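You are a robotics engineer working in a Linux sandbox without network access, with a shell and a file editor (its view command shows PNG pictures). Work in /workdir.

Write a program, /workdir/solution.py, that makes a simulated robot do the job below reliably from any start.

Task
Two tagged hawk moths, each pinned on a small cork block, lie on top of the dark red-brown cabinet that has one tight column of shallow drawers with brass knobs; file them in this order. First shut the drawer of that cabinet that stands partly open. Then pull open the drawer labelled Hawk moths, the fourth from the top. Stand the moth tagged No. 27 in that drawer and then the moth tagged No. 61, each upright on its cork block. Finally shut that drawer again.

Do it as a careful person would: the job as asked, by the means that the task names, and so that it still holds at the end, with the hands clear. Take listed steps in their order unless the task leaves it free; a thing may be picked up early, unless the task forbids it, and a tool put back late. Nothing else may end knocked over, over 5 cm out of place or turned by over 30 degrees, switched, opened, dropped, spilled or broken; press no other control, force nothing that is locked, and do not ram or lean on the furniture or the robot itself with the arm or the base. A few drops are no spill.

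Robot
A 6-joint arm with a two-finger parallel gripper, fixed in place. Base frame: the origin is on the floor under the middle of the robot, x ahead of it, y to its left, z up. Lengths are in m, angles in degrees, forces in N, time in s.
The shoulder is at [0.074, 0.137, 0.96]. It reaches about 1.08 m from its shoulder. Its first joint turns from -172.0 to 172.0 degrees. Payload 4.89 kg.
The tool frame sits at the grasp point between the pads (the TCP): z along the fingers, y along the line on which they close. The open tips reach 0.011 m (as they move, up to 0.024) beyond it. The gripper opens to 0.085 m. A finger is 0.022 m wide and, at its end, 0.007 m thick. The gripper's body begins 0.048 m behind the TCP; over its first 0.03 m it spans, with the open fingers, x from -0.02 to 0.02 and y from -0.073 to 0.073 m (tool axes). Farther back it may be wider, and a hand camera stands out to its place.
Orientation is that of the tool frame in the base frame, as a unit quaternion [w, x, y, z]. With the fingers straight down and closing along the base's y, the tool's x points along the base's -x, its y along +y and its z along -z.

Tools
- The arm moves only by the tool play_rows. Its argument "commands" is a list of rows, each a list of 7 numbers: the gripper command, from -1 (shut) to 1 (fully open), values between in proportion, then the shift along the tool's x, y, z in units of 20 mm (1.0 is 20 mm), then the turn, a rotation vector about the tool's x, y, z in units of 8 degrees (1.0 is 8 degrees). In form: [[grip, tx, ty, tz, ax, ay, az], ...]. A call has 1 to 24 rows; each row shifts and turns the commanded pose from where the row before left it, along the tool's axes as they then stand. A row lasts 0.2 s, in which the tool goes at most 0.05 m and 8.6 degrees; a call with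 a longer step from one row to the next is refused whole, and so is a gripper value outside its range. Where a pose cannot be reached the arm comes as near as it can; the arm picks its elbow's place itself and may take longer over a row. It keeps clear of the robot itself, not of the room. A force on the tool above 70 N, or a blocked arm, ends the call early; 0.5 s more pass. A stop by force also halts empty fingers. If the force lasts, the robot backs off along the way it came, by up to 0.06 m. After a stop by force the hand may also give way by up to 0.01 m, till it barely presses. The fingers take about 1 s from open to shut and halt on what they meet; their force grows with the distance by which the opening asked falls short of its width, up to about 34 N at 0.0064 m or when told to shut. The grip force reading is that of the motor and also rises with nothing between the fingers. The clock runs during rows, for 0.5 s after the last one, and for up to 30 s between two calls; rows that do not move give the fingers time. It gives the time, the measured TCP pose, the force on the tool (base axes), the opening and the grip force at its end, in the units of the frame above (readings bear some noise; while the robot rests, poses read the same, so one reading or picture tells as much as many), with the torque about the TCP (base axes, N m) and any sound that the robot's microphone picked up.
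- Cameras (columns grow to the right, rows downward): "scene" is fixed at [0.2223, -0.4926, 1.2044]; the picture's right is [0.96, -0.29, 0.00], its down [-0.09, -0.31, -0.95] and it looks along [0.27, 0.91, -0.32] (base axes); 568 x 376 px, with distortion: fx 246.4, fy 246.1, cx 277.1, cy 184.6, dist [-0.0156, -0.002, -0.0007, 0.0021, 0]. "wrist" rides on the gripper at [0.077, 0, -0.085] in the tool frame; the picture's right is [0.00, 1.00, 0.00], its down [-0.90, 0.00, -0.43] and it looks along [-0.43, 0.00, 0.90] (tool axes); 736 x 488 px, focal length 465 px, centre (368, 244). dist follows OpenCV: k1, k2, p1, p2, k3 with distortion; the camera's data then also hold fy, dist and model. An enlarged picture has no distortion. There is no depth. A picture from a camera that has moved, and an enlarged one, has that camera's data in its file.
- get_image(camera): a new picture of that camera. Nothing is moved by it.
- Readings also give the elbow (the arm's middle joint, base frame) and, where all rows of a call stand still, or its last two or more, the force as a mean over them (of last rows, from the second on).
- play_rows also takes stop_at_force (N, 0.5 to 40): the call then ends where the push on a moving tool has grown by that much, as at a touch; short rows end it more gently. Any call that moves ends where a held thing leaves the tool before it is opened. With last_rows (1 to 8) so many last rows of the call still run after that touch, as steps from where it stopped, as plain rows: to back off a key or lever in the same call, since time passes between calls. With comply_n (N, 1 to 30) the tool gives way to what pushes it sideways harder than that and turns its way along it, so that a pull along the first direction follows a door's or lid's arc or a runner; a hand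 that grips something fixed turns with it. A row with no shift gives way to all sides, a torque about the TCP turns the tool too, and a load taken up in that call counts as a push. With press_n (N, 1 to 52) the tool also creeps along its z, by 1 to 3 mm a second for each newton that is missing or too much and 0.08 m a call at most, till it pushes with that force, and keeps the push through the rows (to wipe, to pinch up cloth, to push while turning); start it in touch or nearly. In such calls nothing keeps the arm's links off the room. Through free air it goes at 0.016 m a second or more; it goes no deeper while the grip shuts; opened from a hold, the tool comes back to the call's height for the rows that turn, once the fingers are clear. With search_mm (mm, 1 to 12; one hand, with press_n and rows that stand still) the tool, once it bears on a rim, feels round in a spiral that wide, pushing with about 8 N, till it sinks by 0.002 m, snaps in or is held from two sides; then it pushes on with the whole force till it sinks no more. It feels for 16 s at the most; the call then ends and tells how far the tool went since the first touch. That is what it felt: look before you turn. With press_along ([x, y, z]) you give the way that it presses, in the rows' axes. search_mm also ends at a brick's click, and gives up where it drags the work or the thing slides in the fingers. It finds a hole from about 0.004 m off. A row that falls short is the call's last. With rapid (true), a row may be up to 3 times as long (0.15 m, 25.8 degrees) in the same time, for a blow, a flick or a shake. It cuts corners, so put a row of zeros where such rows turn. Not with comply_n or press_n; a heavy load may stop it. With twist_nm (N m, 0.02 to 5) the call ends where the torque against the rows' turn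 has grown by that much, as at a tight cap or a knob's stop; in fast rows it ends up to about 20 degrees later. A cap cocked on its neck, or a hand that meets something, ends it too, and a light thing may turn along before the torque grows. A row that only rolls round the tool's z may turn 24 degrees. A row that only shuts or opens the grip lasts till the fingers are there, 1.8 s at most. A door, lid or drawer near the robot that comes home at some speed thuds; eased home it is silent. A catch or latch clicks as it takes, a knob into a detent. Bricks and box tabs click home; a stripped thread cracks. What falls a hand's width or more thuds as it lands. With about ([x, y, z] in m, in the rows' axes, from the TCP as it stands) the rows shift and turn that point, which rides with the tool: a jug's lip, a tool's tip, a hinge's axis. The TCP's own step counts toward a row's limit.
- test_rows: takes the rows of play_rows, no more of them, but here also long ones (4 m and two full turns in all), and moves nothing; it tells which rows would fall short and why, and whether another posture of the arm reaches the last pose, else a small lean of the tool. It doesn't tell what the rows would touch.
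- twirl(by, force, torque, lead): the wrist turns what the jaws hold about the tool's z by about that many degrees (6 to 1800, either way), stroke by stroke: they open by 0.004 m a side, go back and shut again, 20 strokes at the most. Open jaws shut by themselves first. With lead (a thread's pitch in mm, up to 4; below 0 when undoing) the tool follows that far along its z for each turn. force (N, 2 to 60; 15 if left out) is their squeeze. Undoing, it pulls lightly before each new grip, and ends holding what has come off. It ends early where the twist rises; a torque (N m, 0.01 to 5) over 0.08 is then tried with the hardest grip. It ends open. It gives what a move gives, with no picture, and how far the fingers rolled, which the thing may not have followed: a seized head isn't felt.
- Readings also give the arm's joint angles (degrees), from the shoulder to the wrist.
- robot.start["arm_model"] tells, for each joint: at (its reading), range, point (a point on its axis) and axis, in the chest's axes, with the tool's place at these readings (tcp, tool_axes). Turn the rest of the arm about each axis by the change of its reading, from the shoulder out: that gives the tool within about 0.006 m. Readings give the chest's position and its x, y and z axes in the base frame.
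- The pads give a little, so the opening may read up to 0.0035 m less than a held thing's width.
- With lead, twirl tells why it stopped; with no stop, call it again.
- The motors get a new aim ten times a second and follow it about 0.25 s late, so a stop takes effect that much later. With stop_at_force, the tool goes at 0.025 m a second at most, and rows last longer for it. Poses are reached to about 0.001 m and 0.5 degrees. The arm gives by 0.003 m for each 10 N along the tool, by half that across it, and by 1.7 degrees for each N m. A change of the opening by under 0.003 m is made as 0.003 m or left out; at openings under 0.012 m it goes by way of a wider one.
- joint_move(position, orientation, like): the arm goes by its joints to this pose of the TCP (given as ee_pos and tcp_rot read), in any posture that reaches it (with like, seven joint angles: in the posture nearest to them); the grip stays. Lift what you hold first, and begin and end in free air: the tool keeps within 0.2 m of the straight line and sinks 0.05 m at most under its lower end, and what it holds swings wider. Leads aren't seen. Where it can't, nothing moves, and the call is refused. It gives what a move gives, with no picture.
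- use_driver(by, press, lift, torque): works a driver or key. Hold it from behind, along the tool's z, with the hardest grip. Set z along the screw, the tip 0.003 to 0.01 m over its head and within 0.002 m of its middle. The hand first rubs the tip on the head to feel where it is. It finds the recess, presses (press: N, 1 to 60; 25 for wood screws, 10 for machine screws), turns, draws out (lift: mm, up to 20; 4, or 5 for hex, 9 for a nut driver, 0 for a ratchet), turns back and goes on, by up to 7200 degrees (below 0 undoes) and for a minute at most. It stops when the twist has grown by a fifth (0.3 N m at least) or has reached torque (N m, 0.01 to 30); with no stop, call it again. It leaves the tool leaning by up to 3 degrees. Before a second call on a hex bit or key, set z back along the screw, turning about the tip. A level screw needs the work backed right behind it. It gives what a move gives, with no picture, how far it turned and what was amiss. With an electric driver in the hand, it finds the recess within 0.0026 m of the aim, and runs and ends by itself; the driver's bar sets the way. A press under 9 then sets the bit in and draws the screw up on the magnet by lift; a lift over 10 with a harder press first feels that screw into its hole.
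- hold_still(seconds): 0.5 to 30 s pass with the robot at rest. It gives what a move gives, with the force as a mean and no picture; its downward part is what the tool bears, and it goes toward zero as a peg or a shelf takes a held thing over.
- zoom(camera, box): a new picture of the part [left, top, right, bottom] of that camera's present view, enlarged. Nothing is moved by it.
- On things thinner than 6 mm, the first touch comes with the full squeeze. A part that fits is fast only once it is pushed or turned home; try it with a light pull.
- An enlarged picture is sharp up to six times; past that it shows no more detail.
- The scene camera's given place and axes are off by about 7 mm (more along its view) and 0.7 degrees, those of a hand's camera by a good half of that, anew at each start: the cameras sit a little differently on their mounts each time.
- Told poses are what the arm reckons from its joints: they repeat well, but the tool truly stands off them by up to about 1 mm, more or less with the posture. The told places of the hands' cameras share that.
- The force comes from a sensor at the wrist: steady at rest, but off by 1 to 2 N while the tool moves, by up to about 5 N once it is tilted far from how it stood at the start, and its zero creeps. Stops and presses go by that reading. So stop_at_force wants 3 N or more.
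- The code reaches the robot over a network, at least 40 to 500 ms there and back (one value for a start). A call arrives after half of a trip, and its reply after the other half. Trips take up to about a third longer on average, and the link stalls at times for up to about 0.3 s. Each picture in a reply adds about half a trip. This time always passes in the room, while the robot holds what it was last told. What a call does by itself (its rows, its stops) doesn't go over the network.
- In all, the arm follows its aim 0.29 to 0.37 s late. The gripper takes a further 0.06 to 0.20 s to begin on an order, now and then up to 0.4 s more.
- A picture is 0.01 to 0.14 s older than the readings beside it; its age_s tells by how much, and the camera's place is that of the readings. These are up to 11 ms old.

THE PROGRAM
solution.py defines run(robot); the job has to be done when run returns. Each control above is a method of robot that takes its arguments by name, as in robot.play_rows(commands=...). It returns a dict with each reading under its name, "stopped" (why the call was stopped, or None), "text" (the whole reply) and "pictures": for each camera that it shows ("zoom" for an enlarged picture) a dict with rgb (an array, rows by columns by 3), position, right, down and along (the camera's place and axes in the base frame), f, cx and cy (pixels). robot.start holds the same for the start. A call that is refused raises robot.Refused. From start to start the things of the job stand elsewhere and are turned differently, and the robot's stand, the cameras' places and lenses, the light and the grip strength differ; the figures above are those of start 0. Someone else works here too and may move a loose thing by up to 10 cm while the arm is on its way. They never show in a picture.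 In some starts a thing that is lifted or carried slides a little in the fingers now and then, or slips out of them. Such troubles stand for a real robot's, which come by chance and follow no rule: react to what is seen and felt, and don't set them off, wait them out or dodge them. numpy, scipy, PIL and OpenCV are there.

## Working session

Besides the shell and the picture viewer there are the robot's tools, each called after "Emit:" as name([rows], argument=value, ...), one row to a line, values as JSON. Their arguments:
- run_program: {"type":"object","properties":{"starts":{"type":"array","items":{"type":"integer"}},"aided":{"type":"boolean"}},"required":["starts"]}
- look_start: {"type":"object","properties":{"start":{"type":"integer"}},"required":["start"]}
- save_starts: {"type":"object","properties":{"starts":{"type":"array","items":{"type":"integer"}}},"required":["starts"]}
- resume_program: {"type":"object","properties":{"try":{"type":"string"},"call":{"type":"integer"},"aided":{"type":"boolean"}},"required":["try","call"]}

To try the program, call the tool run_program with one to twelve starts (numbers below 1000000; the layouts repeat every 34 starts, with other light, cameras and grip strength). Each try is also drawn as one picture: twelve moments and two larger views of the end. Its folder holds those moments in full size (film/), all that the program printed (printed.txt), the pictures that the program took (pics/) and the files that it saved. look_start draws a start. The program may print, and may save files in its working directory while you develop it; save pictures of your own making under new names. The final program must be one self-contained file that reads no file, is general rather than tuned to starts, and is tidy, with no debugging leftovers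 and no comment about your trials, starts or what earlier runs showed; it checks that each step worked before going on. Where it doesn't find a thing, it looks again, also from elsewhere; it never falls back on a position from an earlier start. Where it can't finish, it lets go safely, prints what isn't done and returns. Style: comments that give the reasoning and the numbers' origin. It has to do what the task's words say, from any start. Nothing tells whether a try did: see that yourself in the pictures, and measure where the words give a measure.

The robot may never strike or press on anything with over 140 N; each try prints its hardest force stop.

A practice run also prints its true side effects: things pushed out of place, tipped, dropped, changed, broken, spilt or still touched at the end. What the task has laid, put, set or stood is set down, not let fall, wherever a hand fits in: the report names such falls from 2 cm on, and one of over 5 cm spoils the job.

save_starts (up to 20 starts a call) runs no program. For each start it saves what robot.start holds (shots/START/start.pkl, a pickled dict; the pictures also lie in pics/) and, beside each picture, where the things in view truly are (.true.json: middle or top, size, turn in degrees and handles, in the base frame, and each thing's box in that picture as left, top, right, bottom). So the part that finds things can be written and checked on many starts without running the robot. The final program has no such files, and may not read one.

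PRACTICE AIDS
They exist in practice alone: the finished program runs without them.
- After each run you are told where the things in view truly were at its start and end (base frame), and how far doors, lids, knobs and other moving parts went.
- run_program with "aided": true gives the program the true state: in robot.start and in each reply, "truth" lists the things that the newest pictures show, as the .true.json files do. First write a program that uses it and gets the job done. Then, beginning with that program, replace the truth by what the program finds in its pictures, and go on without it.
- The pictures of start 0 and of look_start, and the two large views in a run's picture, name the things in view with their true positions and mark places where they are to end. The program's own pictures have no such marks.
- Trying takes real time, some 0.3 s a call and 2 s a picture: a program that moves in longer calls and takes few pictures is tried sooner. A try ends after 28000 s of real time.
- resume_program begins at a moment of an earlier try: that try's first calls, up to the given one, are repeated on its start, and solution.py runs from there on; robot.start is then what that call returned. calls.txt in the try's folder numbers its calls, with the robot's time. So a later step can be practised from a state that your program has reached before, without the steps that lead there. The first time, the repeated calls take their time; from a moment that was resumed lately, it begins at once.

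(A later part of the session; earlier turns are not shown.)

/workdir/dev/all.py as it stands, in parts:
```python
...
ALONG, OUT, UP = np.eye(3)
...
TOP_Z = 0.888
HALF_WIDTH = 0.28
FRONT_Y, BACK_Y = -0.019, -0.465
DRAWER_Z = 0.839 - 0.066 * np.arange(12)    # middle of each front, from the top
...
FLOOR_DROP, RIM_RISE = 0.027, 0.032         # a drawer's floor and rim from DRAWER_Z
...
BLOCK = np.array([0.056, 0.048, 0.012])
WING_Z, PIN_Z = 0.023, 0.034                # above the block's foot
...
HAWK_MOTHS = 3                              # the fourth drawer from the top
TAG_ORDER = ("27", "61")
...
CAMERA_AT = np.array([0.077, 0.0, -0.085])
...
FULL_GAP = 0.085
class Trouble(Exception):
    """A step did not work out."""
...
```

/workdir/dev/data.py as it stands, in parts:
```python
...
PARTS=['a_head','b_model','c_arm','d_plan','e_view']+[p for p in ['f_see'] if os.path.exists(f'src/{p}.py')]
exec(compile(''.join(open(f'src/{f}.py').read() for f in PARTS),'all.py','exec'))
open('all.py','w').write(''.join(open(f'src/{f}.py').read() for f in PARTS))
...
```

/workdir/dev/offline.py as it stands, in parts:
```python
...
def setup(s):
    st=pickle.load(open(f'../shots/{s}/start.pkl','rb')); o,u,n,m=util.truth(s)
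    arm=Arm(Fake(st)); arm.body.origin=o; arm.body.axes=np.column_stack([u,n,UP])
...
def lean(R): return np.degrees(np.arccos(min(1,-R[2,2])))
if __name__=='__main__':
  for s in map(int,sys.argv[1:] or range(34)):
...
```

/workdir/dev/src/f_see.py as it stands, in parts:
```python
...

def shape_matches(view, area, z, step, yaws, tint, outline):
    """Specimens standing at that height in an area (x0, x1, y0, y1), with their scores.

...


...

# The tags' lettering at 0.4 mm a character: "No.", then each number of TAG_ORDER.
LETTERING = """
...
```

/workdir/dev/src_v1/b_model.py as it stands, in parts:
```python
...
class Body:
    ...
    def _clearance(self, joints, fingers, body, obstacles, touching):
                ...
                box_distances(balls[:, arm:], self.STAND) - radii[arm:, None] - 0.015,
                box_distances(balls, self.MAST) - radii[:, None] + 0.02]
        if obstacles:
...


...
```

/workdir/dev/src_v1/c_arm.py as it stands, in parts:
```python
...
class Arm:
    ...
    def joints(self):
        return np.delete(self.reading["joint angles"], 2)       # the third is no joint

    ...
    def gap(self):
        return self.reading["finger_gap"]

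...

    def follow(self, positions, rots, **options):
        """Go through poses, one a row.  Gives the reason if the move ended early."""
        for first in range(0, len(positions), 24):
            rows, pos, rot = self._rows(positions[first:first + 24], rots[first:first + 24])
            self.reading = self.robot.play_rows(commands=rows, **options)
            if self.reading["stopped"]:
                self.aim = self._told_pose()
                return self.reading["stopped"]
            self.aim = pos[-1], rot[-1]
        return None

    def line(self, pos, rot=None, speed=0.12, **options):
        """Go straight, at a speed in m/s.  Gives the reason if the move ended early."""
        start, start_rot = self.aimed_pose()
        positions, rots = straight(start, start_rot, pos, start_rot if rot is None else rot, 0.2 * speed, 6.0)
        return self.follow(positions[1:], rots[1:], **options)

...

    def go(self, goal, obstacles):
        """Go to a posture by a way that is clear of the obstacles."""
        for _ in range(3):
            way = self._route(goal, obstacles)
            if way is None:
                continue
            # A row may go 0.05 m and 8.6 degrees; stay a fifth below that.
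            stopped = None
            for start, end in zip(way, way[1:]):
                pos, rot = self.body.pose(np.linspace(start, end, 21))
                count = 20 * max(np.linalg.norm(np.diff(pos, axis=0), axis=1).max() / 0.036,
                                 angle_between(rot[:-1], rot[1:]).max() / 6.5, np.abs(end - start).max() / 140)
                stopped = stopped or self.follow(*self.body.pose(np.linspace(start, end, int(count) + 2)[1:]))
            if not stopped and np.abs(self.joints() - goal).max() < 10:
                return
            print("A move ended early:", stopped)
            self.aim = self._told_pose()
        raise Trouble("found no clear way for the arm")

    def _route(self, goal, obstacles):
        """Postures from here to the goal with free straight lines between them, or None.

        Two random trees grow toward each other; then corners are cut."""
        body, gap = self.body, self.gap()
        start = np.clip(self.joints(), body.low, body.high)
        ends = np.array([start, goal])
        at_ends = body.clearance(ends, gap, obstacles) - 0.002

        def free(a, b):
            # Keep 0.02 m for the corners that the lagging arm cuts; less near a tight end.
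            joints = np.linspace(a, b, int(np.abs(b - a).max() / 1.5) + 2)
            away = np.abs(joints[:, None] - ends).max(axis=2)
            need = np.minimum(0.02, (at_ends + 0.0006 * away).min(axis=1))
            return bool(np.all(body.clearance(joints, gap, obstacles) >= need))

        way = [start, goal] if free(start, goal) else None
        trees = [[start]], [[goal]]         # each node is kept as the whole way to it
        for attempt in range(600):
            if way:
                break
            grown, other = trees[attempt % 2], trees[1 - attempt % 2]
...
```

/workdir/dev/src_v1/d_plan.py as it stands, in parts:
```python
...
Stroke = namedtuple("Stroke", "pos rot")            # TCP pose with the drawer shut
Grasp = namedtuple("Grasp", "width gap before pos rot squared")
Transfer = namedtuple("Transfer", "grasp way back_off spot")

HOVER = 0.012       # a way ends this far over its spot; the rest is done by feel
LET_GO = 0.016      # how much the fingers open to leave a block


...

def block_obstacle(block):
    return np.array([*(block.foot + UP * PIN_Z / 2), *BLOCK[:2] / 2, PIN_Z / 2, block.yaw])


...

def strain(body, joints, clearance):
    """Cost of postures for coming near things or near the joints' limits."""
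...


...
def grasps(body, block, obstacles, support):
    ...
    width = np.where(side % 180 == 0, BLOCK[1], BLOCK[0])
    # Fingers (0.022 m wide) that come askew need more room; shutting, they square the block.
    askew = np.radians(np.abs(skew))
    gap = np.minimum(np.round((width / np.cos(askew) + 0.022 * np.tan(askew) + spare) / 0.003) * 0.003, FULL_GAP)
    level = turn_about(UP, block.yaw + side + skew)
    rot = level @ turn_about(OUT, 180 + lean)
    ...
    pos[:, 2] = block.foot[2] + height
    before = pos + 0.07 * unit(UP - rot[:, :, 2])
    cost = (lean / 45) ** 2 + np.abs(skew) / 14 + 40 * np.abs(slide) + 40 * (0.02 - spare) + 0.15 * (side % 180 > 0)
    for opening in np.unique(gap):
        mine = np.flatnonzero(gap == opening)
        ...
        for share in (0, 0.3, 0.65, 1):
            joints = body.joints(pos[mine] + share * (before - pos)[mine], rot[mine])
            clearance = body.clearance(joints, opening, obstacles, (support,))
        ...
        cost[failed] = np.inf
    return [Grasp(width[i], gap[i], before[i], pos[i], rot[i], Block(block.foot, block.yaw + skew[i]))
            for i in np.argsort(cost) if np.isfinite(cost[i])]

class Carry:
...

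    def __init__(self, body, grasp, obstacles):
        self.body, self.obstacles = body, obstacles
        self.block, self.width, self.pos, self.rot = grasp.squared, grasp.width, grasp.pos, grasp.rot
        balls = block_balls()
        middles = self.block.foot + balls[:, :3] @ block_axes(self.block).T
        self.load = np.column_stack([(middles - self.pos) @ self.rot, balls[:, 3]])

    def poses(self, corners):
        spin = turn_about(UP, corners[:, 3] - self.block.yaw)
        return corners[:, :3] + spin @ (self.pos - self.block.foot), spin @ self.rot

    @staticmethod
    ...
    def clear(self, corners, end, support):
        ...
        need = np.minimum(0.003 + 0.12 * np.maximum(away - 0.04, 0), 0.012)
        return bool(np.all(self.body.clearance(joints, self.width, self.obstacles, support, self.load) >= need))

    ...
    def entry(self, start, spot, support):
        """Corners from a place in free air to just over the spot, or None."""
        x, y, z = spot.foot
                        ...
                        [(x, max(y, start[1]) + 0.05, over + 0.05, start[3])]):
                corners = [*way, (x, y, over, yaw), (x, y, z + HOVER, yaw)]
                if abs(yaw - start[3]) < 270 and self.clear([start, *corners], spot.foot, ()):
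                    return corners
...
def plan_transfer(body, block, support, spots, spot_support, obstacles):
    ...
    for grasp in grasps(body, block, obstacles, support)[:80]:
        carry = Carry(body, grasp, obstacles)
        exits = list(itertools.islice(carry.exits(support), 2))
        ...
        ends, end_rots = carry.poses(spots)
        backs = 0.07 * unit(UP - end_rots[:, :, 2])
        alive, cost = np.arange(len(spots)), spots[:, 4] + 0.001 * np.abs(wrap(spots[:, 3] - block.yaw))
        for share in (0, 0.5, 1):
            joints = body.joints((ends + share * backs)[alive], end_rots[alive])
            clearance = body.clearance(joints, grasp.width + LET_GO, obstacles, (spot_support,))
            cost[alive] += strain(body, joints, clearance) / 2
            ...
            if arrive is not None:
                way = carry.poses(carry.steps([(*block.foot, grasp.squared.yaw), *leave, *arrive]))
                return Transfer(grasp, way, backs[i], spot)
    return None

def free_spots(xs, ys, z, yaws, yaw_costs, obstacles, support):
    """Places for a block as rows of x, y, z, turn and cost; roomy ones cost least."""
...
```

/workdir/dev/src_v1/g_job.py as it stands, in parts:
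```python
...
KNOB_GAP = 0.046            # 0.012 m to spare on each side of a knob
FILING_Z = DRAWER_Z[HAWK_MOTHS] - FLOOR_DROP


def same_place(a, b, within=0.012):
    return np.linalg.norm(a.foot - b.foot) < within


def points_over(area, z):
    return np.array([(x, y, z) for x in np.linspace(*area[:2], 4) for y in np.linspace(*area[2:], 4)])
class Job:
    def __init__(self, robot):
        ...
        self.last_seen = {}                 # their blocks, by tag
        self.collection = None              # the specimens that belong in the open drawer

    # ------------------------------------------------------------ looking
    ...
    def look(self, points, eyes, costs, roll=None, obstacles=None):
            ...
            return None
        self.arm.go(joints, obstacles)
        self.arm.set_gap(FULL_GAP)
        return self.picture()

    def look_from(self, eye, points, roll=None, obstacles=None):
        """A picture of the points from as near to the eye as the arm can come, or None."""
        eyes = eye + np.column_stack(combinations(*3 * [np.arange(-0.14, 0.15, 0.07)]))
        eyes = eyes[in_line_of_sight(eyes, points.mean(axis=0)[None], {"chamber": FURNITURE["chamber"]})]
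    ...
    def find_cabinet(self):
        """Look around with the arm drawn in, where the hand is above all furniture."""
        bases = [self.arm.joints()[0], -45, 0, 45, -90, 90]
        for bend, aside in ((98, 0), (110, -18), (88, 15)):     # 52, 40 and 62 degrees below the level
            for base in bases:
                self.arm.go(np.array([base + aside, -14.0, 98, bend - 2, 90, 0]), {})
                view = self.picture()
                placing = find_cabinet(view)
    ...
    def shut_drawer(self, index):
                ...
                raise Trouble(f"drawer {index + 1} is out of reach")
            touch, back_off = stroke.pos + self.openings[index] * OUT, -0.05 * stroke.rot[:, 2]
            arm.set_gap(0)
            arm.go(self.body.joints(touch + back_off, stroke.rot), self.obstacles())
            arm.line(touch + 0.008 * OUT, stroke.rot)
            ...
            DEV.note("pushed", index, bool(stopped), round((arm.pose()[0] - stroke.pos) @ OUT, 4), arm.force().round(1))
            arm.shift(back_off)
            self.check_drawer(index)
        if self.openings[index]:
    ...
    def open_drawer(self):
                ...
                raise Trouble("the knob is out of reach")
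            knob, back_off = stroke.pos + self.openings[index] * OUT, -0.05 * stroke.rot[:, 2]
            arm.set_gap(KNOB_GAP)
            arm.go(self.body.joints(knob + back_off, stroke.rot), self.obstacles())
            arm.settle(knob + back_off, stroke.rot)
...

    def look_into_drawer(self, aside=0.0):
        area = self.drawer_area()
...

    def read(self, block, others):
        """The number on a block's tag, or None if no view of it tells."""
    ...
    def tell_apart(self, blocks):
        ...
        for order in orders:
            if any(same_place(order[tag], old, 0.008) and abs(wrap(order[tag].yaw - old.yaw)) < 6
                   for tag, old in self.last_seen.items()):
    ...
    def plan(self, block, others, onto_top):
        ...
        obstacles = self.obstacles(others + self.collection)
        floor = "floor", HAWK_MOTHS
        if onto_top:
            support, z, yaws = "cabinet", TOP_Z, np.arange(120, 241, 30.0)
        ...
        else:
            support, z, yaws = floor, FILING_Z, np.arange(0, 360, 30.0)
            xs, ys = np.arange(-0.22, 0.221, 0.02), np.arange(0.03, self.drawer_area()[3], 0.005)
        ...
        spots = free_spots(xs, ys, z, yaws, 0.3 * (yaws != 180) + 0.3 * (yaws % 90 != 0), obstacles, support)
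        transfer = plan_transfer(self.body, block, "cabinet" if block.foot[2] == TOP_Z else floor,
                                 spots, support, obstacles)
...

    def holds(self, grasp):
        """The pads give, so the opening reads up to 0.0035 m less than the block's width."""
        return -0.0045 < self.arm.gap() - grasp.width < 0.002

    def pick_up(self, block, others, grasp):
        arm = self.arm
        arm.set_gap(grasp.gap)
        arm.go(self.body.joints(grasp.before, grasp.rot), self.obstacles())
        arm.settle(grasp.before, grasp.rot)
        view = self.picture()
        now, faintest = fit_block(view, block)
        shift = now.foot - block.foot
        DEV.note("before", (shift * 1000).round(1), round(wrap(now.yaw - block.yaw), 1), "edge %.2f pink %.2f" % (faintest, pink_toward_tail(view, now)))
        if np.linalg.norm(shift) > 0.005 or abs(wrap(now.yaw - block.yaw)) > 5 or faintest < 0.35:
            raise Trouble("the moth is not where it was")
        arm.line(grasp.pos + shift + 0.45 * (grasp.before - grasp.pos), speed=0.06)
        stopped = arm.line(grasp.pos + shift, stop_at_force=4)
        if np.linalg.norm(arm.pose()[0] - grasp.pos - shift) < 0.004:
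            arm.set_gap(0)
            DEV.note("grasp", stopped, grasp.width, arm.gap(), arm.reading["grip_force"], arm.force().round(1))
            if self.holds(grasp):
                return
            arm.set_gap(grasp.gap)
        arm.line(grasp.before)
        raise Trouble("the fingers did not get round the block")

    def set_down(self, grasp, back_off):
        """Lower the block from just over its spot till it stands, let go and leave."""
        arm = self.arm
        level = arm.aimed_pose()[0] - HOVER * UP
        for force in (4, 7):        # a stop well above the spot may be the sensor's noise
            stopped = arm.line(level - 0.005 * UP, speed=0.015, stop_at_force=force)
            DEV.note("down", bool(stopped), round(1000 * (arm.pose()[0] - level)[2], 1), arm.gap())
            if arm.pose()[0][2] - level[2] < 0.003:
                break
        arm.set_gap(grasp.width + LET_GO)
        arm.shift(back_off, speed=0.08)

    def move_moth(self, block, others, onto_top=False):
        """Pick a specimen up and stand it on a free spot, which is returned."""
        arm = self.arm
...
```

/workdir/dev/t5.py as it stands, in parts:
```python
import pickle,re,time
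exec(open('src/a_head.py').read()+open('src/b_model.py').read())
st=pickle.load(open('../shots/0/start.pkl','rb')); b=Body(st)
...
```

```bash
cd /workdir/dev; python3 - <<'E'
def sub(p,pairs):
    s=open(p).read()
    for a,b in pairs:
        assert s.count(a)==1,(p,a,s.count(a))
        s=s.replace(a,b)
    open(p,'w').write(s)
def between(p,a,b,new):
    s=open(p).read(); i=s.index(a); j=s.index(b,i) if b else len(s)
    open(p,'w').write(s[:i]+new+s[j:])

sub('src/b_model.py',[("box_distances(balls, self.MAST) - radii[:, None] + 0.02]","box_distances(balls, self.MAST) - radii[:, None] - 0.01]")])

between('src/c_arm.py','    def follow(','    def line(','''    def follow(self, positions, rots, **options):
        """Go through poses, one a row.  Gives the reason if the move ended early."""
        for first in range(0, len(positions), 24):
            rows, pos, rot = self._rows(positions[first:first + 24], rots[first:first + 24])
            try:
                self.reading = self.robot.play_rows(commands=rows, **options)
            except self.robot.Refused as refusal:
                return str(refusal)
            if self.reading["stopped"] or "out of reach" in self.reading["text"]:
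                self.aim = self._told_pose()
                return self.reading["stopped"] or "a row fell short"
            self.aim = pos[-1], rot[-1]
        return None

''')
between('src/c_arm.py','    def go(',None,'''    def go(self, goal, obstacles):
        """Go to a posture by a way that is clear of the obstacles."""
        for _ in range(3):
            way = self._route(goal, obstacles)
            stopped = None
            for start, end in zip(way, way[1:]):
                # A row may go 0.05 m and 8.6 degrees; stay a quarter below that.
                pos, rot = self.body.pose(np.linspace(start, end, 21))
                count = 20 * max(np.linalg.norm(np.diff(pos, axis=0), axis=1).max() / 0.036,
                                 angle_between(rot[:-1], rot[1:]).max() / 6.5, np.abs(end - start).max() / 140)
                stopped = stopped or self.follow(*self.body.pose(np.linspace(start, end, int(count) + 2)[1:]))
            if not stopped and np.abs(self.joints() - goal).max() < 10:
                return
            DEV.note("EARLY", stopped, self.joints(), goal.round(0))
            self.aim = self._told_pose()
        raise Trouble("the arm does not get through")

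    def _route(self, goal, obstacles):
        """Postures from here to the goal with free straight lines between them.

        Two random trees grow toward each other; then corners are cut."""
        body, gap = self.body, self.gap()
        start = np.clip(self.joints(), body.low, body.high)
        ends = np.array([start, goal])
        at_ends = body.clearance(ends, gap, obstacles) - 0.002

        def free(a, b):
            # Keep 0.02 m for the corners that the lagging arm cuts; less near a tight end.
            joints = np.linspace(a, b, int(np.abs(b - a).max() / 1.5) + 2)
            away = np.abs(joints[:, None] - ends).max(axis=2)
            need = np.minimum(0.02, (at_ends + 0.0006 * away).min(axis=1))
            return bool(np.all(body.clearance(joints, gap, obstacles) >= need))

        if free(start, goal):
            return [start, goal]
        trees = [[start]], [[goal]]         # each node is kept as the whole way to it
        for tree, end in zip(trees, ends):
            # Chance seldom finds the way out of a nook; mostly it is up, out or back.
            pos, rot = body.pose(end)
            for way_out in (UP, OUT, unit(UP + OUT), -rot[:, 2]):
                branch = [end]
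                for node in body.joints(pos + np.outer([0.04, 0.09, 0.16], way_out), np.array(3 * [rot])):
                    if body.slack(node) < 1 or not free(branch[-1], node):
                        break
                    branch = branch + [node]
                    tree.append(branch)
        for attempt in range(2500):
            grown, other = trees[attempt % 2], trees[1 - attempt % 2]
            spread = 15 + attempt % 500 / 10
            target = start + self.random.random() * (goal - start) + self.random.normal(0, spread, 6)
            branch = min(grown, key=lambda nodes: np.linalg.norm(nodes[-1] - target))
            step = np.clip(target, body.low + 1, body.high - 1) - branch[-1]
            node = branch[-1] + step * min(1, self.random.uniform(8, 40) / np.abs(step).max())
            if free(branch[-1], node):
                grown.append(branch + [node])
                facing = min(other, key=lambda nodes: np.linalg.norm(nodes[-1] - node))
                if free(node, facing[-1]):
                    way = (grown[-1] + facing[::-1])[::-1 if attempt % 2 else 1]
                    break
        else:
            raise Trouble("there is no clear way for the arm")
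        short = [0]
        while short[-1] < len(way) - 1:
            short.append(next((i for i in range(len(way) - 1, short[-1] + 1, -1)
                               if free(way[short[-1]], way[i])), short[-1] + 1))
        return [way[i] for i in short]

''')

sub('src/d_plan.py',[
('''Grasp = namedtuple("Grasp", "width gap before pos rot squared")
Transfer = namedtuple("Transfer", "grasp way back_off spot")

HOVER = 0.012       # a way ends this far over its spot; the rest is done by feel
LET_GO = 0.016      # how much the fingers open to leave a block
''','''# The block's width, and that plus what a skew adds; the fingers' opening; the TCP's pose.
Grasp = namedtuple("Grasp", "width widest skew gap pos rot")
# The way's poses end over the spot; from there the TCP comes down to the end by feel.
Transfer = namedtuple("Transfer", "grasp positions rots end spot")
'''),
('''def strain(''','''def back_off(rot):
    """The way from a block: between up and back along the fingers, till these are over the pin."""
    return 0.07 * unit(UP - rot[..., 2])


def strain('''),
('''    # Fingers (0.022 m wide) that come askew need more room; shutting, they square the block.
    askew = np.radians(np.abs(skew))
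    gap = np.minimum(np.round((width / np.cos(askew) + 0.022 * np.tan(askew) + spare) / 0.003) * 0.003, FULL_GAP)
''','''    # Fingers (0.022 m wide) that come askew need more room and hold by their edges only.
    askew = np.radians(np.abs(skew))
    widest = width / np.cos(askew) + 0.022 * np.tan(askew)
    gap = np.minimum(np.round((widest + spare) / 0.003) * 0.003, FULL_GAP)
'''),
('''    before = pos + 0.07 * unit(UP - rot[:, :, 2])
    cost = (lean / 45) ** 2 + np.abs(skew) / 14 + 40 * np.abs(slide) + 40 * (0.02 - spare) + 0.15 * (side % 180 > 0)
''','''    cost = ((lean / 45) ** 2 + 0.7 * (skew != 0) + np.abs(skew) / 14 + 40 * np.abs(slide) + 40 * (0.02 - spare)
            + 0.15 * (side % 180 > 0))
'''),
("pos[mine] + share * (before - pos)[mine]","pos[mine] + share * back_off(rot[mine])"),
('''    return [Grasp(width[i], gap[i], before[i], pos[i], rot[i], Block(block.foot, block.yaw + skew[i]))
            for i in np.argsort(cost) if np.isfinite(cost[i])]''','''    return [Grasp(width[i], widest[i], skew[i], gap[i], pos[i], rot[i]) for i in np.argsort(cost) if cost[i] < np.inf]'''),
('''    def __init__(self, body, grasp, obstacles):
        self.body, self.obstacles = body, obstacles
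        self.block, self.width, self.pos, self.rot = grasp.squared, grasp.width, grasp.pos, grasp.rot
        balls = block_balls()
        middles = self.block.foot + balls[:, :3] @ block_axes(self.block).T
        self.load = np.column_stack([(middles - self.pos) @ self.rot, balls[:, 3]])

    def poses(self, corners):
        spin = turn_about(UP, corners[:, 3] - self.block.yaw)
        return corners[:, :3] + spin @ (self.pos - self.block.foot), spin @ self.rot
''','''    def __init__(self, body, block, grasp, obstacles):
        self.body, self.block, self.grasp, self.obstacles = body, block, grasp, obstacles
        # Skewed fingers may or may not turn the block square to them; leave room for both.
        balls = block_balls()
        middles = [block.foot + balls[:, :3] @ turn_about(UP, block.yaw + turn).T for turn in {0, grasp.skew}]
        self.load = np.vstack([np.column_stack([(points - grasp.pos) @ grasp.rot, balls[:, 3]]) for points in middles])

    def poses(self, corners):
        spin = turn_about(UP, corners[:, 3] - self.block.yaw)
        return corners[:, :3] + spin @ (self.grasp.pos - self.block.foot), spin @ self.grasp.rot
'''),
("self.body.clearance(joints, self.width, self.obstacles, support, self.load)","self.body.clearance(joints, self.grasp.widest, self.obstacles, support, self.load)"),
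('''        """Corners from a place in free air to just over the spot, or None."""''','''        """Corners from a place in free air to over the spot, or None."""'''),
('''                corners = [*way, (x, y, over, yaw), (x, y, z + HOVER, yaw)]
                if abs(yaw - start[3]) < 270 and self.clear([start, *corners], spot.foot, ()):''','''                corners = [*way, (x, y, over, yaw)]
                if abs(yaw - start[3]) < 270 and self.clear([start, *corners, (x, y, z + 0.012, yaw)], spot.foot, ()):'''),
("carry = Carry(body, grasp, obstacles)","carry = Carry(body, block, grasp, obstacles)"),
("        backs = 0.07 * unit(UP - end_rots[:, :, 2])\n",""),
("(ends + share * backs)[alive]","(ends + share * back_off(end_rots))[alive]"),
("body.clearance(joints, grasp.width + LET_GO, obstacles, (spot_support,))","body.clearance(joints, grasp.gap, obstacles, (spot_support,))"),
('''                way = carry.poses(carry.steps([(*block.foot, grasp.squared.yaw), *leave, *arrive]))
                return Transfer(grasp, way, backs[i], spot)''','''                way = carry.steps([(*block.foot, block.yaw), *leave, *arrive])[1:]
                return Transfer(grasp, *carry.poses(way), ends[i], spot)'''),
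("\n\n\n\n","\n") if open('src/d_plan.py').read().count("\n\n\n\n")==1 else ("def free_spots","def free_spots"),
])

between('src/f_see.py','def shape_matches',"# The tags' lettering",'''def shape_matches(view, area, z, tint, outline, least):
    """Specimens standing at that height in an area (x0, x1, y0, y1), the plainest first.

    A tint of the picture, laid flat at 0.001 m a pixel, must correlate with the outline
    by at least so much, in a disc that just holds the outline."""
    outline = np.vstack([outline, np.multiply(outline, [-1, 1])[::-1]])
    reach = int(np.linalg.norm(outline, axis=1).max()) + 1
    middle = np.array([np.mean(area[:2]), np.mean(area[2:]), z])
    feet = sheet(middle, ALONG, OUT, np.diff(area)[::2] + 0.002 * reach, 0.001)
    image = tint(cv2.GaussianBlur(view.colours(feet + WING_Z * UP), (0, 0), 0.6))
    inside = np.s_[reach:-reach, reach:-reach]
    disc = np.hypot(*np.ogrid[-reach:reach + 1, -reach:reach + 1]) <= reach
    disc = (disc / disc.sum()).astype(np.float32)
    # The small constant keeps mere grain on a plain surface from scoring.
    spread = np.sqrt(np.abs(cv2.filter2D(image ** 2, -1, disc) - cv2.filter2D(image, -1, disc) ** 2) + 0.012 ** 2)
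    yaws, scores = np.arange(0, 360, 9.0), []
    for axes in turn_about(UP, yaws):
        corners = np.round(4 * (outline @ axes[:2, :2].T + reach) + 1.5).astype(np.int32)     # four times as fine
        fine = cv2.fillPoly(np.zeros(4 * np.array(disc.shape), np.float32), [corners], 1)
        shape = cv2.GaussianBlur(cv2.resize(fine, disc.shape, interpolation=cv2.INTER_AREA), (0, 0), 0.7)
        shape -= np.sum(disc * shape)
        scores.append((cv2.filter2D(image, -1, disc * shape / np.sqrt(np.sum(disc * shape ** 2))) / spread)[inside])
    score, yaw = np.max(scores, axis=0), yaws[np.argmax(scores, axis=0)]
    peaks = (score > least) & (score == cv2.dilate(score, np.ones((61, 61))))
    return [Block(feet[inside][peaks][i], wrap(yaw[peaks][i])) for i in np.argsort(-score[peaks])]


def fit_edges(view, block):
    """Refine a pose, within 0.002 m and 6 degrees, by the contrast across the block's edges.

    These are the four edges of its top and the lower edges of the sides in view."""
    dx, dy, spin = combinations(np.arange(-4, 5), np.arange(-4, 5), np.arange(-6, 7))
    feet, yaws = block.foot + 0.0005 * np.column_stack([dx, dy, 0 * dx]), block.yaw + spin
    outward = turn_about(UP, (yaws[:, None] + [0, 90, 180, 270]).ravel())[:, :, 0].reshape(-1, 4, 3)
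    middles = feet[:, None] + outward * BLOCK[[0, 1, 0, 1], None] / 2
    along = np.cross(UP, outward) * BLOCK[[1, 0, 1, 0], None]
    lower = middles[:, :, None] + np.linspace(-0.44, 0.44, 12)[:, None] * along[:, :, None]
    edges = np.stack([lower + BLOCK[2] * UP, lower], axis=1)
    across = 0.0008 * outward[:, None, :, None]
    inner, outer = (np.log(view.colours((edges + way).reshape(len(feet), -1, 3)) + 6) for way in (-across, across))
    # Thirds of an edge count apart, as the ground may change along it; the root keeps
    # one strong edge from outweighing the others.
    change = np.sqrt(np.linalg.norm((inner - outer).reshape(-1, 2, 4, 3, 4, 3).mean(axis=4), axis=-1)).mean(axis=3)
    shows = np.clip(dot(unit(view.eye - middles), outward) / 0.1, 0, 1)
    best = np.argmax(np.sum(change[:, 0] + shows * np.maximum(change[:, 1] - 0.25, 0), axis=1))
    return Block(feet[best], wrap(yaws[best]))


def moths_on_top(view):
    """The pink specimens that stand on the cabinet, if seen from 40 degrees up or more.

    A moth in full view correlates by 0.8 to 0.9, red wood and other things by up to 0.7."""
    solid = {name: thing for name, thing in FURNITURE.items() if name != "loose things"}
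    return [fit_edges(view, block)
            for block in shape_matches(view, (-HALF_WIDTH, HALF_WIDTH, BACK_Y, FRONT_Y), TOP_Z, pinkness, PINK_PARTS, 0.75)
            if unit(view.eye - block.foot)[2] > 0.64
            and in_line_of_sight(view.eye[None], block.foot[None] + WING_Z * UP, solid)[0]]


def specimens_in_drawer(view, area, z):
    """The pink specimens on a drawer's floor, and the others; bare pine correlates by up to 0.5."""
    pink = shape_matches(view, area, z, pinkness, PINK_PARTS, 0.65)
    others = [block for block in shape_matches(view, area, z, blueness, WHOLE_MOTH, 0.55) if not among(block, pink)]
    return [fit_edges(view, block) for block in pink], [fit_edges(view, block) for block in others]


def still_there(view, block):
    """The block's place in a near view, or None if the moth is not within 0.006 m of it.

    It may lie in the hand's shadow or be seen at a slant, so less likeness will do."""
    area = np.repeat(block.foot[:2], 2) + [-0.01, 0.01, -0.01, 0.01]
    for seen in shape_matches(view, area, block.foot[2], pinkness, PINK_PARTS, 0.5):
        if among(seen, [block], 0.006) and abs(wrap(seen.yaw - block.yaw)) < 20:
            return fit_edges(view, Block(seen.foot, block.yaw))
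    return None


''')
sub('src/d_plan.py',[('''def block_obstacle(''','''def among(block, others, within=0.03):
    """Whether one of the others is at the same place; two blocks are never as near as 0.03 m."""
    return any(np.linalg.norm(block.foot - other.foot) < within for other in others)


def block_obstacle(''')])

p='src/g_job.py'
sub(p,[('''def same_place(a, b, within=0.012):
    return np.linalg.norm(a.foot - b.foot) < within


''',''),
('''        bases = [self.arm.joints()[0], -45, 0, 45, -90, 90]
        for bend, aside in ((98, 0), (110, -18), (88, 15)):     # 52, 40 and 62 degrees below the level
            for base in bases:
                self.arm.go(np.array([base + aside, -14.0, 98, bend - 2, 90, 0]), {})
''','''        for bend, aside in ((97, 0), (109, -12), (87, 12)):     # 52, 40 and 62 degrees below the level
            for base in (-45, 0, 45, -75):
                self.arm.go(np.array([base + aside, -18.0, 103, bend, 90, 0]), {})
'''),
('''        self.arm.go(joints, obstacles)
        self.arm.set_gap(FULL_GAP)
        return self.picture()
''','''        try:
            self.arm.go(joints, obstacles)
        except Trouble:
            return None
        self.arm.set_gap(FULL_GAP)
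        return self.picture()
'''),
("        self.collection = None              # the specimens that belong in the open drawer\n","        self.collection = []                # the specimens that belong in the open drawer\n"),
])
s=open(p).read()
s=s.replace("touch, back_off = stroke.pos + self.openings[index] * OUT, -0.05","touch, back = stroke.pos + self.openings[index] * OUT, -0.05").replace("touch + back_off","touch + back").replace("knob, back_off =","knob, back =").replace("knob + back_off","knob + back").replace("arm.shift(back_off)\n            self.check","arm.shift(back)\n            self.check")
open(p,'w').write(s)
between(p,'    def look_into_drawer(','    def read(','''    def look_into_drawer(self, wanted):
        """The pink specimens in the drawer and the others, once so many show or all views are tried."""
        area, pink, others = self.drawer_area(), [], []
        for eye in ((-0.03, 0.19, 0.52), (0.08, 0.26, 0.55), (-0.14, 0.24, 0.55)):
            view = self.look_from(eye + FILING_Z * UP, points_over(area, FILING_Z))
            if view is not None:
                for known, seen in zip((pink, others), specimens_in_drawer(view, area, FILING_Z)):
                    known += [block for block in seen if not among(block, pink + others)]
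                if len(pink + others) >= wanted:
                    break
        DEV.blocks("drawer", self, pink + others)
        return pink, others

    def survey_drawer(self):
        self.collection = sum(self.look_into_drawer(1), [])

    def strays_in_drawer(self):
        """Pink specimens in the drawer beyond those that belong there."""
        pink, others = self.look_into_drawer(len(self.collection))
        if len(pink + others) == len(self.collection):
            self.collection = pink + others         # some may have been moved
        return [block for block in pink if not among(block, self.collection)]

    def find_moths(self):
        """The blocks of all moths that wait: on the cabinet, or dropped into the drawer."""
        left, front = (-0.30, -0.12, -0.42, 0), (-0.28, 0.18, -0.12, 0)
        right, back = (0, 0.30, -0.14, 0), (-0.28, -0.04, -0.46, -0.28)
        found = []
        for area, offset in ((left, (-0.04, 0.06, 0.38)), (front, (0, 0.08, 0.33)), (None, None),
                             (right, (-0.06, 0.10, 0.30)), (back, (-0.12, 0.08, 0.32)),
                             (left, (-0.10, 0.15, 0.32)), (front, (-0.10, 0.14, 0.36))):
            if area is None:
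                seen = self.strays_in_drawer()
            else:
                points = points_over(area, TOP_Z)
                view = self.look_from(points.mean(axis=0) + offset, points)
                seen = [] if view is None else moths_on_top(view)
            found += [block for block in seen if not among(block, found)]
            if len(found) == len(self.waiting):
                DEV.blocks("moths", self, found)
                return found
        raise Trouble(f"{len(found)} loose moths are to be seen instead of {len(self.waiting)}")

''')
sub(p,[("same_place(order[tag], old, 0.008) and","among(order[tag], [old], 0.008) and")])
between(p,'    def holds(',None,'''    def holds(self, grasp):
        """The pads give, so the opening reads up to 0.0035 m less than the block's width."""
        return grasp.width - 0.0045 < self.arm.gap() < grasp.widest + 0.002

    def pick_up(self, block, grasp):
        """Shut the fingers on the block, after a last look that it is still there."""
        arm, before = self.arm, grasp.pos + back_off(grasp.rot)
        arm.set_gap(grasp.gap)
        arm.go(self.body.joints(before, grasp.rot), self.obstacles())
        arm.settle(before, grasp.rot)
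        now = still_there(self.picture(), block)
        if now is None:
            raise Trouble("the moth is not where it was")
        DEV.note("before", ((now.foot - block.foot)[:2] * 1000).round(1), round(wrap(now.yaw - block.yaw), 1))
        place = grasp.pos + now.foot - block.foot
        stopped = arm.line(place, stop_at_force=4)
        if np.linalg.norm(arm.pose()[0] - place) < 0.004:
            # This gives the full force, yet fingers that lose the block do not shut on the moth.
            arm.set_gap(grasp.width - 0.008)
            DEV.note("grasp", bool(stopped), arm.gap(), arm.reading["grip_force"], arm.force().round(0))
            if self.holds(grasp):
                return
        self.let_go(grasp)
        raise Trouble("the fingers did not get round the block")

    def lower(self, level):
        """Bring the block down by feel, to where the TCP should be at that level.

        False if it comes to bear higher up than a slide in the fingers could explain."""
        for force in (4, 7):        # an early stop may be no more than the sensor's noise
            stopped = self.arm.line(level - 0.005 * UP, stop_at_force=force)
            DEV.note("down", bool(stopped), round(1000 * (self.arm.pose()[0] - level)[2], 1), self.arm.gap())
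            if self.arm.pose()[0][2] - level[2] < 0.003:
                break
        return self.arm.pose()[0][2] - level[2] < BLOCK[2]

    def let_go(self, grasp):
        """Open the fingers as far as there is room for, and draw them off the moth."""
        self.arm.set_gap(grasp.gap)
        pos, rot = self.arm.aimed_pose()
        for away in (back_off(rot), 0.04 * UP):
            joints = self.body.joints(*straight(pos, rot, pos + away, rot))
            clearance = self.body.clearance(joints, grasp.gap, self.obstacles([]), ("cabinet", FILING_FLOOR))
            if clearance.min() > min(clearance[0], 0.003) - 0.003:
                self.arm.shift(away, speed=0.08)
                return

    def move_moth(self, block, others, onto_top=False):
        """Pick a specimen up and stand it on a free spot, which is returned."""
        arm = self.arm
        grasp, positions, rots, end, spot = self.plan(block, others, onto_top)
        DEV.note("plan", "lean %.0f sk %.0f" % (np.degrees(np.arccos(min(1, -grasp.rot[2, 2]))), grasp.skew), grasp.width, "spot", spot.foot[:2].round(3), spot.yaw)
        self.pick_up(block, grasp)
        stopped = arm.follow(positions, rots)
        DEV.note("carried", stopped and stopped[:45], arm.gap(), arm.pose()[0].round(3) if stopped else "")
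        stands = not stopped and self.holds(grasp) and self.lower(end)
        if not self.holds(grasp):
            self.let_go(grasp)
            raise Trouble("the moth slipped out of the fingers")
        if not stands:
            # Take it back the way it came rather than let it fall.
            pos, rot = arm.pose()
            nearest = np.argmin(np.linalg.norm(positions - pos, axis=1) + angle_between(rots, rot) / 300)
            arm.line(positions[nearest], rots[nearest])
            arm.follow(positions[nearest::-1], rots[nearest::-1])
            self.lower(grasp.pos)
            self.let_go(grasp)
            raise Trouble("something is in the moth's way")
        self.let_go(grasp)
        return spot

    def file_moth(self, tag):
        """Each round begins with a fresh look, since moths get moved and may slip."""
        for _ in range(10):
            try:
                blocks = self.find_moths()
                self.last_seen = self.tell_apart(blocks) or {}
                if not self.last_seen:
                    self.move_moth(blocks[0], blocks[1:], onto_top=True)    # so that its tag shows
                    continue
                block = self.last_seen[tag]
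                self.move_moth(block, [other for other in blocks if other is not block])
                del self.last_seen[tag]
                # Only an upright moth shows its outline at the wings' height.
                pink, others = self.look_into_drawer(len(self.collection) + 1)
                new = [block for block in pink if not among(block, self.collection)]
                if not new:
                    raise Trouble("the moth does not stand in the drawer")
                self.collection += new[:1]
                self.waiting.remove(tag)
                return
            except Trouble as trouble:
                print(f"No. {tag}: {trouble}; looking again.")
        raise Trouble(f"No. {tag} could not be filed")


def run(robot):
    job = Job(robot)
    steps = [("find the cabinet", job.find_cabinet),
             ("shut the drawer that stands open", job.shut_open_drawers),
             ("open the Hawk moths drawer", job.open_drawer),
             ("see what is in it", job.survey_drawer),
             *[(f"file No. {tag}", partial(job.file_moth, tag)) for tag in TAG_ORDER],
             ("shut the Hawk moths drawer", partial(job.shut_drawer, HAWK_MOTHS))]
    for number, (_, step) in enumerate(steps):
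        try:
            step()
        except (Trouble, robot.Refused) as trouble:
            print(f"Stopped: {trouble}.  Not done: {'; '.join(name for name, _ in steps[number:])}.")
            return
    print("Both moths are filed and the drawers are shut.")
''')
sub(p,[("FILING_Z = DRAWER_Z[HAWK_MOTHS] - FLOOR_DROP\n","FILING_Z = DRAWER_Z[HAWK_MOTHS] - FLOOR_DROP\nFILING_FLOOR = \"floor\", HAWK_MOTHS\n"),
('''        floor = "floor", HAWK_MOTHS
''',''),("support, z, yaws = floor, FILING_Z","support, z, yaws = FILING_FLOOR, FILING_Z"),("TOP_Z else floor,","TOP_Z else FILING_FLOOR,")])
E
sh build.sh dev
cat > sim.py <<'E'
"""Planning-only simulation of the job with true places, all layouts."""
import pickle,time,sys
exec(compile(''.join(open(f'src/{f}.py').read() for f in ['a_head','b_model','c_arm','d_plan','e_view','f_see','g_job']),'all2.py','exec'))
import util
class D:
    def __getattr__(s,n): return lambda *a: None
DEV=D()
class Fake:
    Refused=KeyError
    def __init__(s,start): s.start=start
COLL=[Block(np.array([x,y+0.333,0.614]),180) for x,y in [(x,-0.225) for x in(-0.219,-0.108,0,0.115,0.221)]+[(x,-0.130) for x in(-0.196,-0.078,0.022,0.132,0.223)]]
def setup(s):
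    st=pickle.load(open(f'../shots/{s}/start.pkl','rb')); o,u,n,m=util.truth(s)
    job=Job(Fake(st)); arm=job.arm; arm.reading=dict(st); b=arm.body
    yaw=np.degrees(np.arctan2(u[1],u[0])); job.true=(np.array([o[0],o[1],yaw]))
    job.bl=[Block(np.array([(c-o)@u,(c-o)@n,TOP_Z]),wrap(y-yaw)) for c,y in m]
    job.log=[]
    def put(q):
        arm.reading['joint angles']=list(np.insert(q,2,0)); p,R=b.pose(q); p=p@b.axes.T+b.origin; R=b.axes@R
        x,y,z,w=Rotation.from_matrix(R).as_quat(); arm.reading['ee_pos']=p; arm.reading['tcp_rot']=[w,x,y,z]; arm.aim=(p,R)
    def follow(P,R,**k):
        if len(P): put(b.joints(P[-1],R[-1]))
    def set_gap(g): arm.reading['finger_gap']=g
    r0=arm._route
    def route(goal,ob):
        t=time.time()
        try: w=r0(goal,ob)
        except Trouble: job.log.append('NOROUTE(%s)'%sys._getframe(3).f_code.co_name); raise
        if time.time()-t>3: job.log.append('slow%.0f(%s)'%(time.time()-t,sys._getframe(3).f_code.co_name))
        return w
    arm._route=route; arm.follow=follow; arm.set_gap=set_gap; arm.put=put
    class V: pass
    def picture():
        v=V(); p,R=arm.pose(); v.eye=p+R@CAMERA_AT; v.axes=R@CAMERA_AXES; return v
    job.picture=picture
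    return job
def shows(v,b):
    s=(b.foot+WING_Z*UP-v.eye)@v.axes; a,d=abs(s[0]/s[2]),s[1]/s[2]
    return a<0.75 and abs(d)<0.48 and (d<0.12 or a<0.27) and unit(v.eye-b.foot)[2]>0.64 and in_line_of_sight(v.eye[None],b.foot+WING_Z*UP+np.array([[0.015,0,0],[-0.015,0,0],[0,0.015,0],[0,-0.015,0]]),{0:FURNITURE['chamber']})[0]
def transfer(job,b,others):
    arm=job.arm; g,P,R,end,spot=job.plan(b,others,False)
    arm.set_gap(g.gap); arm.go(job.body.joints(g.pos+back_off(g.rot),g.rot),job.obstacles())
    p,r=arm.pose(); s=(b.foot+WING_Z*UP-p-r@CAMERA_AT); el=np.degrees(np.arcsin(-unit(s)[2]))
    arm.follow(end[None],R[-1:]); n=arm.pose()[0]; job.let_go(g)
    job.log.append('lean %.0f sk %.0f el %.0f %s%s|'%(np.degrees(np.arccos(min(1,-g.rot[2,2]))),g.skew,el,(spot.foot[:2]*100).round().astype(int),'' if np.linalg.norm(arm.pose()[0]-n)>0.06 else ' NOBACK'))
    return spot
if __name__=='__main__':
  for s in map(int,sys.argv[1:] or range(34)):
    job=setup(s); arm=job.arm; t=time.time()
    try:
        arm.go(np.array([-45.,-18,103,97,90,0]),{})
        if s in(0,7,19,23,27,31,29): arm.go(np.array([0.,-18,103,97,90,0]),{})
        job.recalibrate=lambda d: True; job.note_openings=lambda v: range(12)
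        assert job.study_fronts(None,job.true); job.log.append('v%d'%len(job.label_views))
        job.openings[2]=0.12; job.shut_open_drawers()
        arm.set_gap=lambda g: arm.reading.__setitem__('finger_gap',g or 0.022); arm.rest=lambda:0
        job.open_drawer(); arm.set_gap=lambda g: arm.reading.__setitem__('finger_gap',g)
        job.openings[3]=0.333
        seen=[]
        specimens_in_drawer=lambda v,a,z: (seen.append(v) or list(job.collection or COLL),[])
        job.survey_drawer(); job.log.append('eye %s'%seen[0].eye.round(2))
        bl=list(job.bl); moths_on_top=lambda v: [b for b in bl if shows(v,b)]
        job.enlarged=lambda v,p: v; read_tag=lambda v,b: '27'
        job.find_moths(); job.log.append('tags %s'%[int(bool(job.read(bl[i],[bl[1-i]]))) for i in(0,1)])
        for k in(0,1):
            job.collection=list(COLL)
            for i in(k,1-k):
                job.collection.append(transfer(job,bl[i],[bl[1-i]] if i==k else [])); job.look_into_drawer(1)
        job.shut_drawer(3)
    except Trouble as e: job.log.append('TROUBLE '+str(e))
    print(s,'t%.0f'%(time.time()-t),*job.log,flush=True)
E
(OMP_NUM_THREADS=1 timeout 560 python3 sim.py 0 1 2 3 > o1.txt 2>&1 & OMP_NUM_THREADS=1 timeout 560 python3 sim.py 4 5 8 9 > o2.txt 2>&1; wait); cat o1.txt o2.txt
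```

```text
1457 ../solution.py
0 t12 v4 eye [-0.03  0.19  1.2 ] tags [1, 1] lean 15 sk 0 el 51 [6 3]| lean 0 sk 0 el 63 [-14  26]| lean 5 sk 0 el 68 [-14  26]| lean 0 sk 0 el 64 [-18   5]|
1 t5 v4 eye [-0.03  0.19  1.2 ] tags [1, 1] lean 25 sk 0 el 41 [-10   3]| lean 20 sk 0 el 47 [6 3]| lean 20 sk 0 el 47 [-16   3]| lean 25 sk 0 el 41 [6 3]|
2 t6 v4 eye [-0.03  0.19  1.2 ] tags [1, 1] lean 45 sk 7 el 24 [-12   3]| lean 15 sk 0 el 51 [6 4]| lean 15 sk 0 el 51 [-16   3]| lean 45 sk 7 el 24 [14  3]|
3 t9 v4 eye [-0.03  0.19  1.2 ] tags [1, 1] lean 25 sk 0 el 42 [6 3]| lean 5 sk 0 el 59 [-14   4]| lean 5 sk 0 el 59 [6 4]| lean 25 sk 0 el 42 [-12   3]|
4 t6 v4 eye [-0.03  0.19  1.2 ] tags [1, 1] lean 20 sk 0 el 47 [6 3]| lean 20 sk 0 el 45 [-10   3]| lean 20 sk 0 el 45 [12  3]| lean 20 sk 0 el 47 [-16   3]|
5 t7 v4 eye [-0.03  0.19  1.2 ] tags [1, 1] lean 40 sk 7 el 30 [-12   3]| lean 15 sk 0 el 51 [6 4]| lean 15 sk 0 el 51 [-16   3]| lean 45 sk 7 el 26 [14  4]|
8 t8 v4 eye [-0.03  0.19  1.2 ] tags [1, 1] lean 0 sk 0 el 63 [-8 26]| lean 20 sk 0 el 45 [12  3]| lean 20 sk 0 el 45 [12  3]| lean 0 sk 0 el 63 [-8 26]|
9 t7 v4 eye [-0.03  0.19  1.2 ] tags [1, 1] lean 25 sk -7 el 41 [10  3]| lean 10 sk 0 el 72 [-8 26]| lean 10 sk 0 el 72 [-8 26]| lean 25 sk -7 el 41 [10  3]|
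```

```bash
cd /workdir/dev; (OMP_NUM_THREADS=1 timeout 560 python3 sim.py 6 7 $(seq 10 20) > o1.txt 2>&1 & OMP_NUM_THREADS=1 timeout 560 python3 sim.py $(seq 21 33) > o2.txt 2>&1; wait); cat o1.txt o2.txt | sed 's/eye \[-0.03  0.19  1.2 \]//; s/lean /L/g; s/ sk 0//g; s/tags \[1, 1\]//'
```

```text
6 t6 v4   L15 el 51 [-16   3]| L30 el 89 [-6  3]| L30 el 38 [-16   3]| L15 el 51 [-6  3]|
7 t8 v4   L15 el 51 [6 3]| L0 el 64 [-14  26]| L0 el 64 [-14  26]| L20 el 47 [6 3]|
10 t7 v4   L15 el 48 [12  3]| L15 el 77 [-8 26]| L15 el 77 [-8 26]| L15 el 48 [12  3]|
11 t7 v4   L15 el 51 [6 3]| L20 el 45 [-10   3]| L20 el 45 [12  3]| L15 el 51 [-16   3]|
12 t8 v4   L25 el 42 [6 3]| L10 el 55 [-16   4]| L10 el 55 [6 4]| L25 el 42 [-16   3]|
13 t8 v4   L25 el 42 [6 3]| L5 el 59 [-8  4]| L5 el 59 [6 4]| L25 el 42 [-16   3]|
14 t7 v4   L20 el 44 [12  3]| L20 el 47 [-16   3]| L20 el 47 [6 3]| L20 el 44 [-10   3]|
15 t4 v4  tags [0, 1] L35 el 34 [-14   3]| L15 el 51 [-6 26]| L15 el 51 [-16   3]| L35 el 34 [-2  4]|
16 t9 v4   L0 el 64 [-14  26]| L0 el 64 [-18   5]| L5 el 68 [-14  26]| L0 el 64 [-18   5]|
17 t9 v4   L0 el 64 [-18   5]| L15 el 77 [-14  26]| L15 el 77 [-14  26]| L0 el 64 [-18   5]|
18 t5 v4   L15 el 51 [-16   3]| L45 el 26 [8 3]| L45 el 26 [-14   3]| L15 el 51 [6 4]|
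19 t5 v4   L25 el 43 [6 3]| L10 el 55 [-16   3]| L10 el 55 [6 3]| L25 el 43 [-16   3]|
20 t6 v4   L0 el 63 [-14  26]| L15 el 51 [6 3]| L15 el 51 [6 3]| L0 el 64 [-14  26]|
21 t8 v4   L10 el 55 [6 3]| L15 el 51 [-16   3]| L15 el 51 [6 3]| L10 el 55 [-16   3]|
22 t7 v4  tags [0, 1] L45 sk -21 el 26 [-12   3]| L0 el 64 [-14  26]| L0 el 64 [-14  26]| L45 sk -21 el 26 [-12   3]|
23 t9 v4   L10 el 55 [-16   4]| L0 el 64 [-14  26]| L0 el 64 [-14  26]| L10 el 55 [-16   4]|
24 t5 v4  tags [0, 1] L25 el 40 [-10   3]| L20 el 45 [6 3]| L20 el 45 [-10   3]| L25 el 40 [8 4]|
25 t8 v4   L25 el 41 [12  3]| L0 el 64 [-14  26]| L0 el 64 [-14  26]| L25 el 41 [12  3]|
26 t7 v4  tags [0, 1] L20 el 44 [12  3]| L0 el 64 [-14  26]| L0 el 64 [-14  26]| L20 el 44 [12  3]|
27 t5 v4  tags [1, 0] L35 el 34 [-14   3]| L30 el 38 [6 4]| L25 el 42 [-16   3]| L35 el 34 [-4  4]|
28 t8 v4   L30 el 87 [12  3]| L10 el 55 [-16   4]| L10 el 55 [6 4]| L30 el 87 [-10   3]|
29 t6 v4   L30 el 37 [-12   3]| L20 el 47 [2 4]| L20 el 47 [-16   3]| L30 el 37 [4 3]|
30 t8 v4   L45 sk 21 el 24 [-14   4]| L10 el 55 [-8 26]| L10 el 55 [-16   3]| L40 sk 21 el 80 [-10  26]|
31 t4 v4  tags [1, 0] L30 sk -14 el 37 [-12   3]| L35 el 34 [8 3]| L35 el 34 [8 3]| L30 sk -14 el 37 [-12   3]|
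32 t6 v4   L0 el 63 [-14  26]| L30 el 37 [-12   3]| L30 el 37 [-12   3]| L0 el 64 [-14  26]|
33 t6 v4   L5 el 59 [-16   4]| L15 el 51 [6 3]| L10 el 55 [6 4]| L5 el 59 [-18   4]|
```

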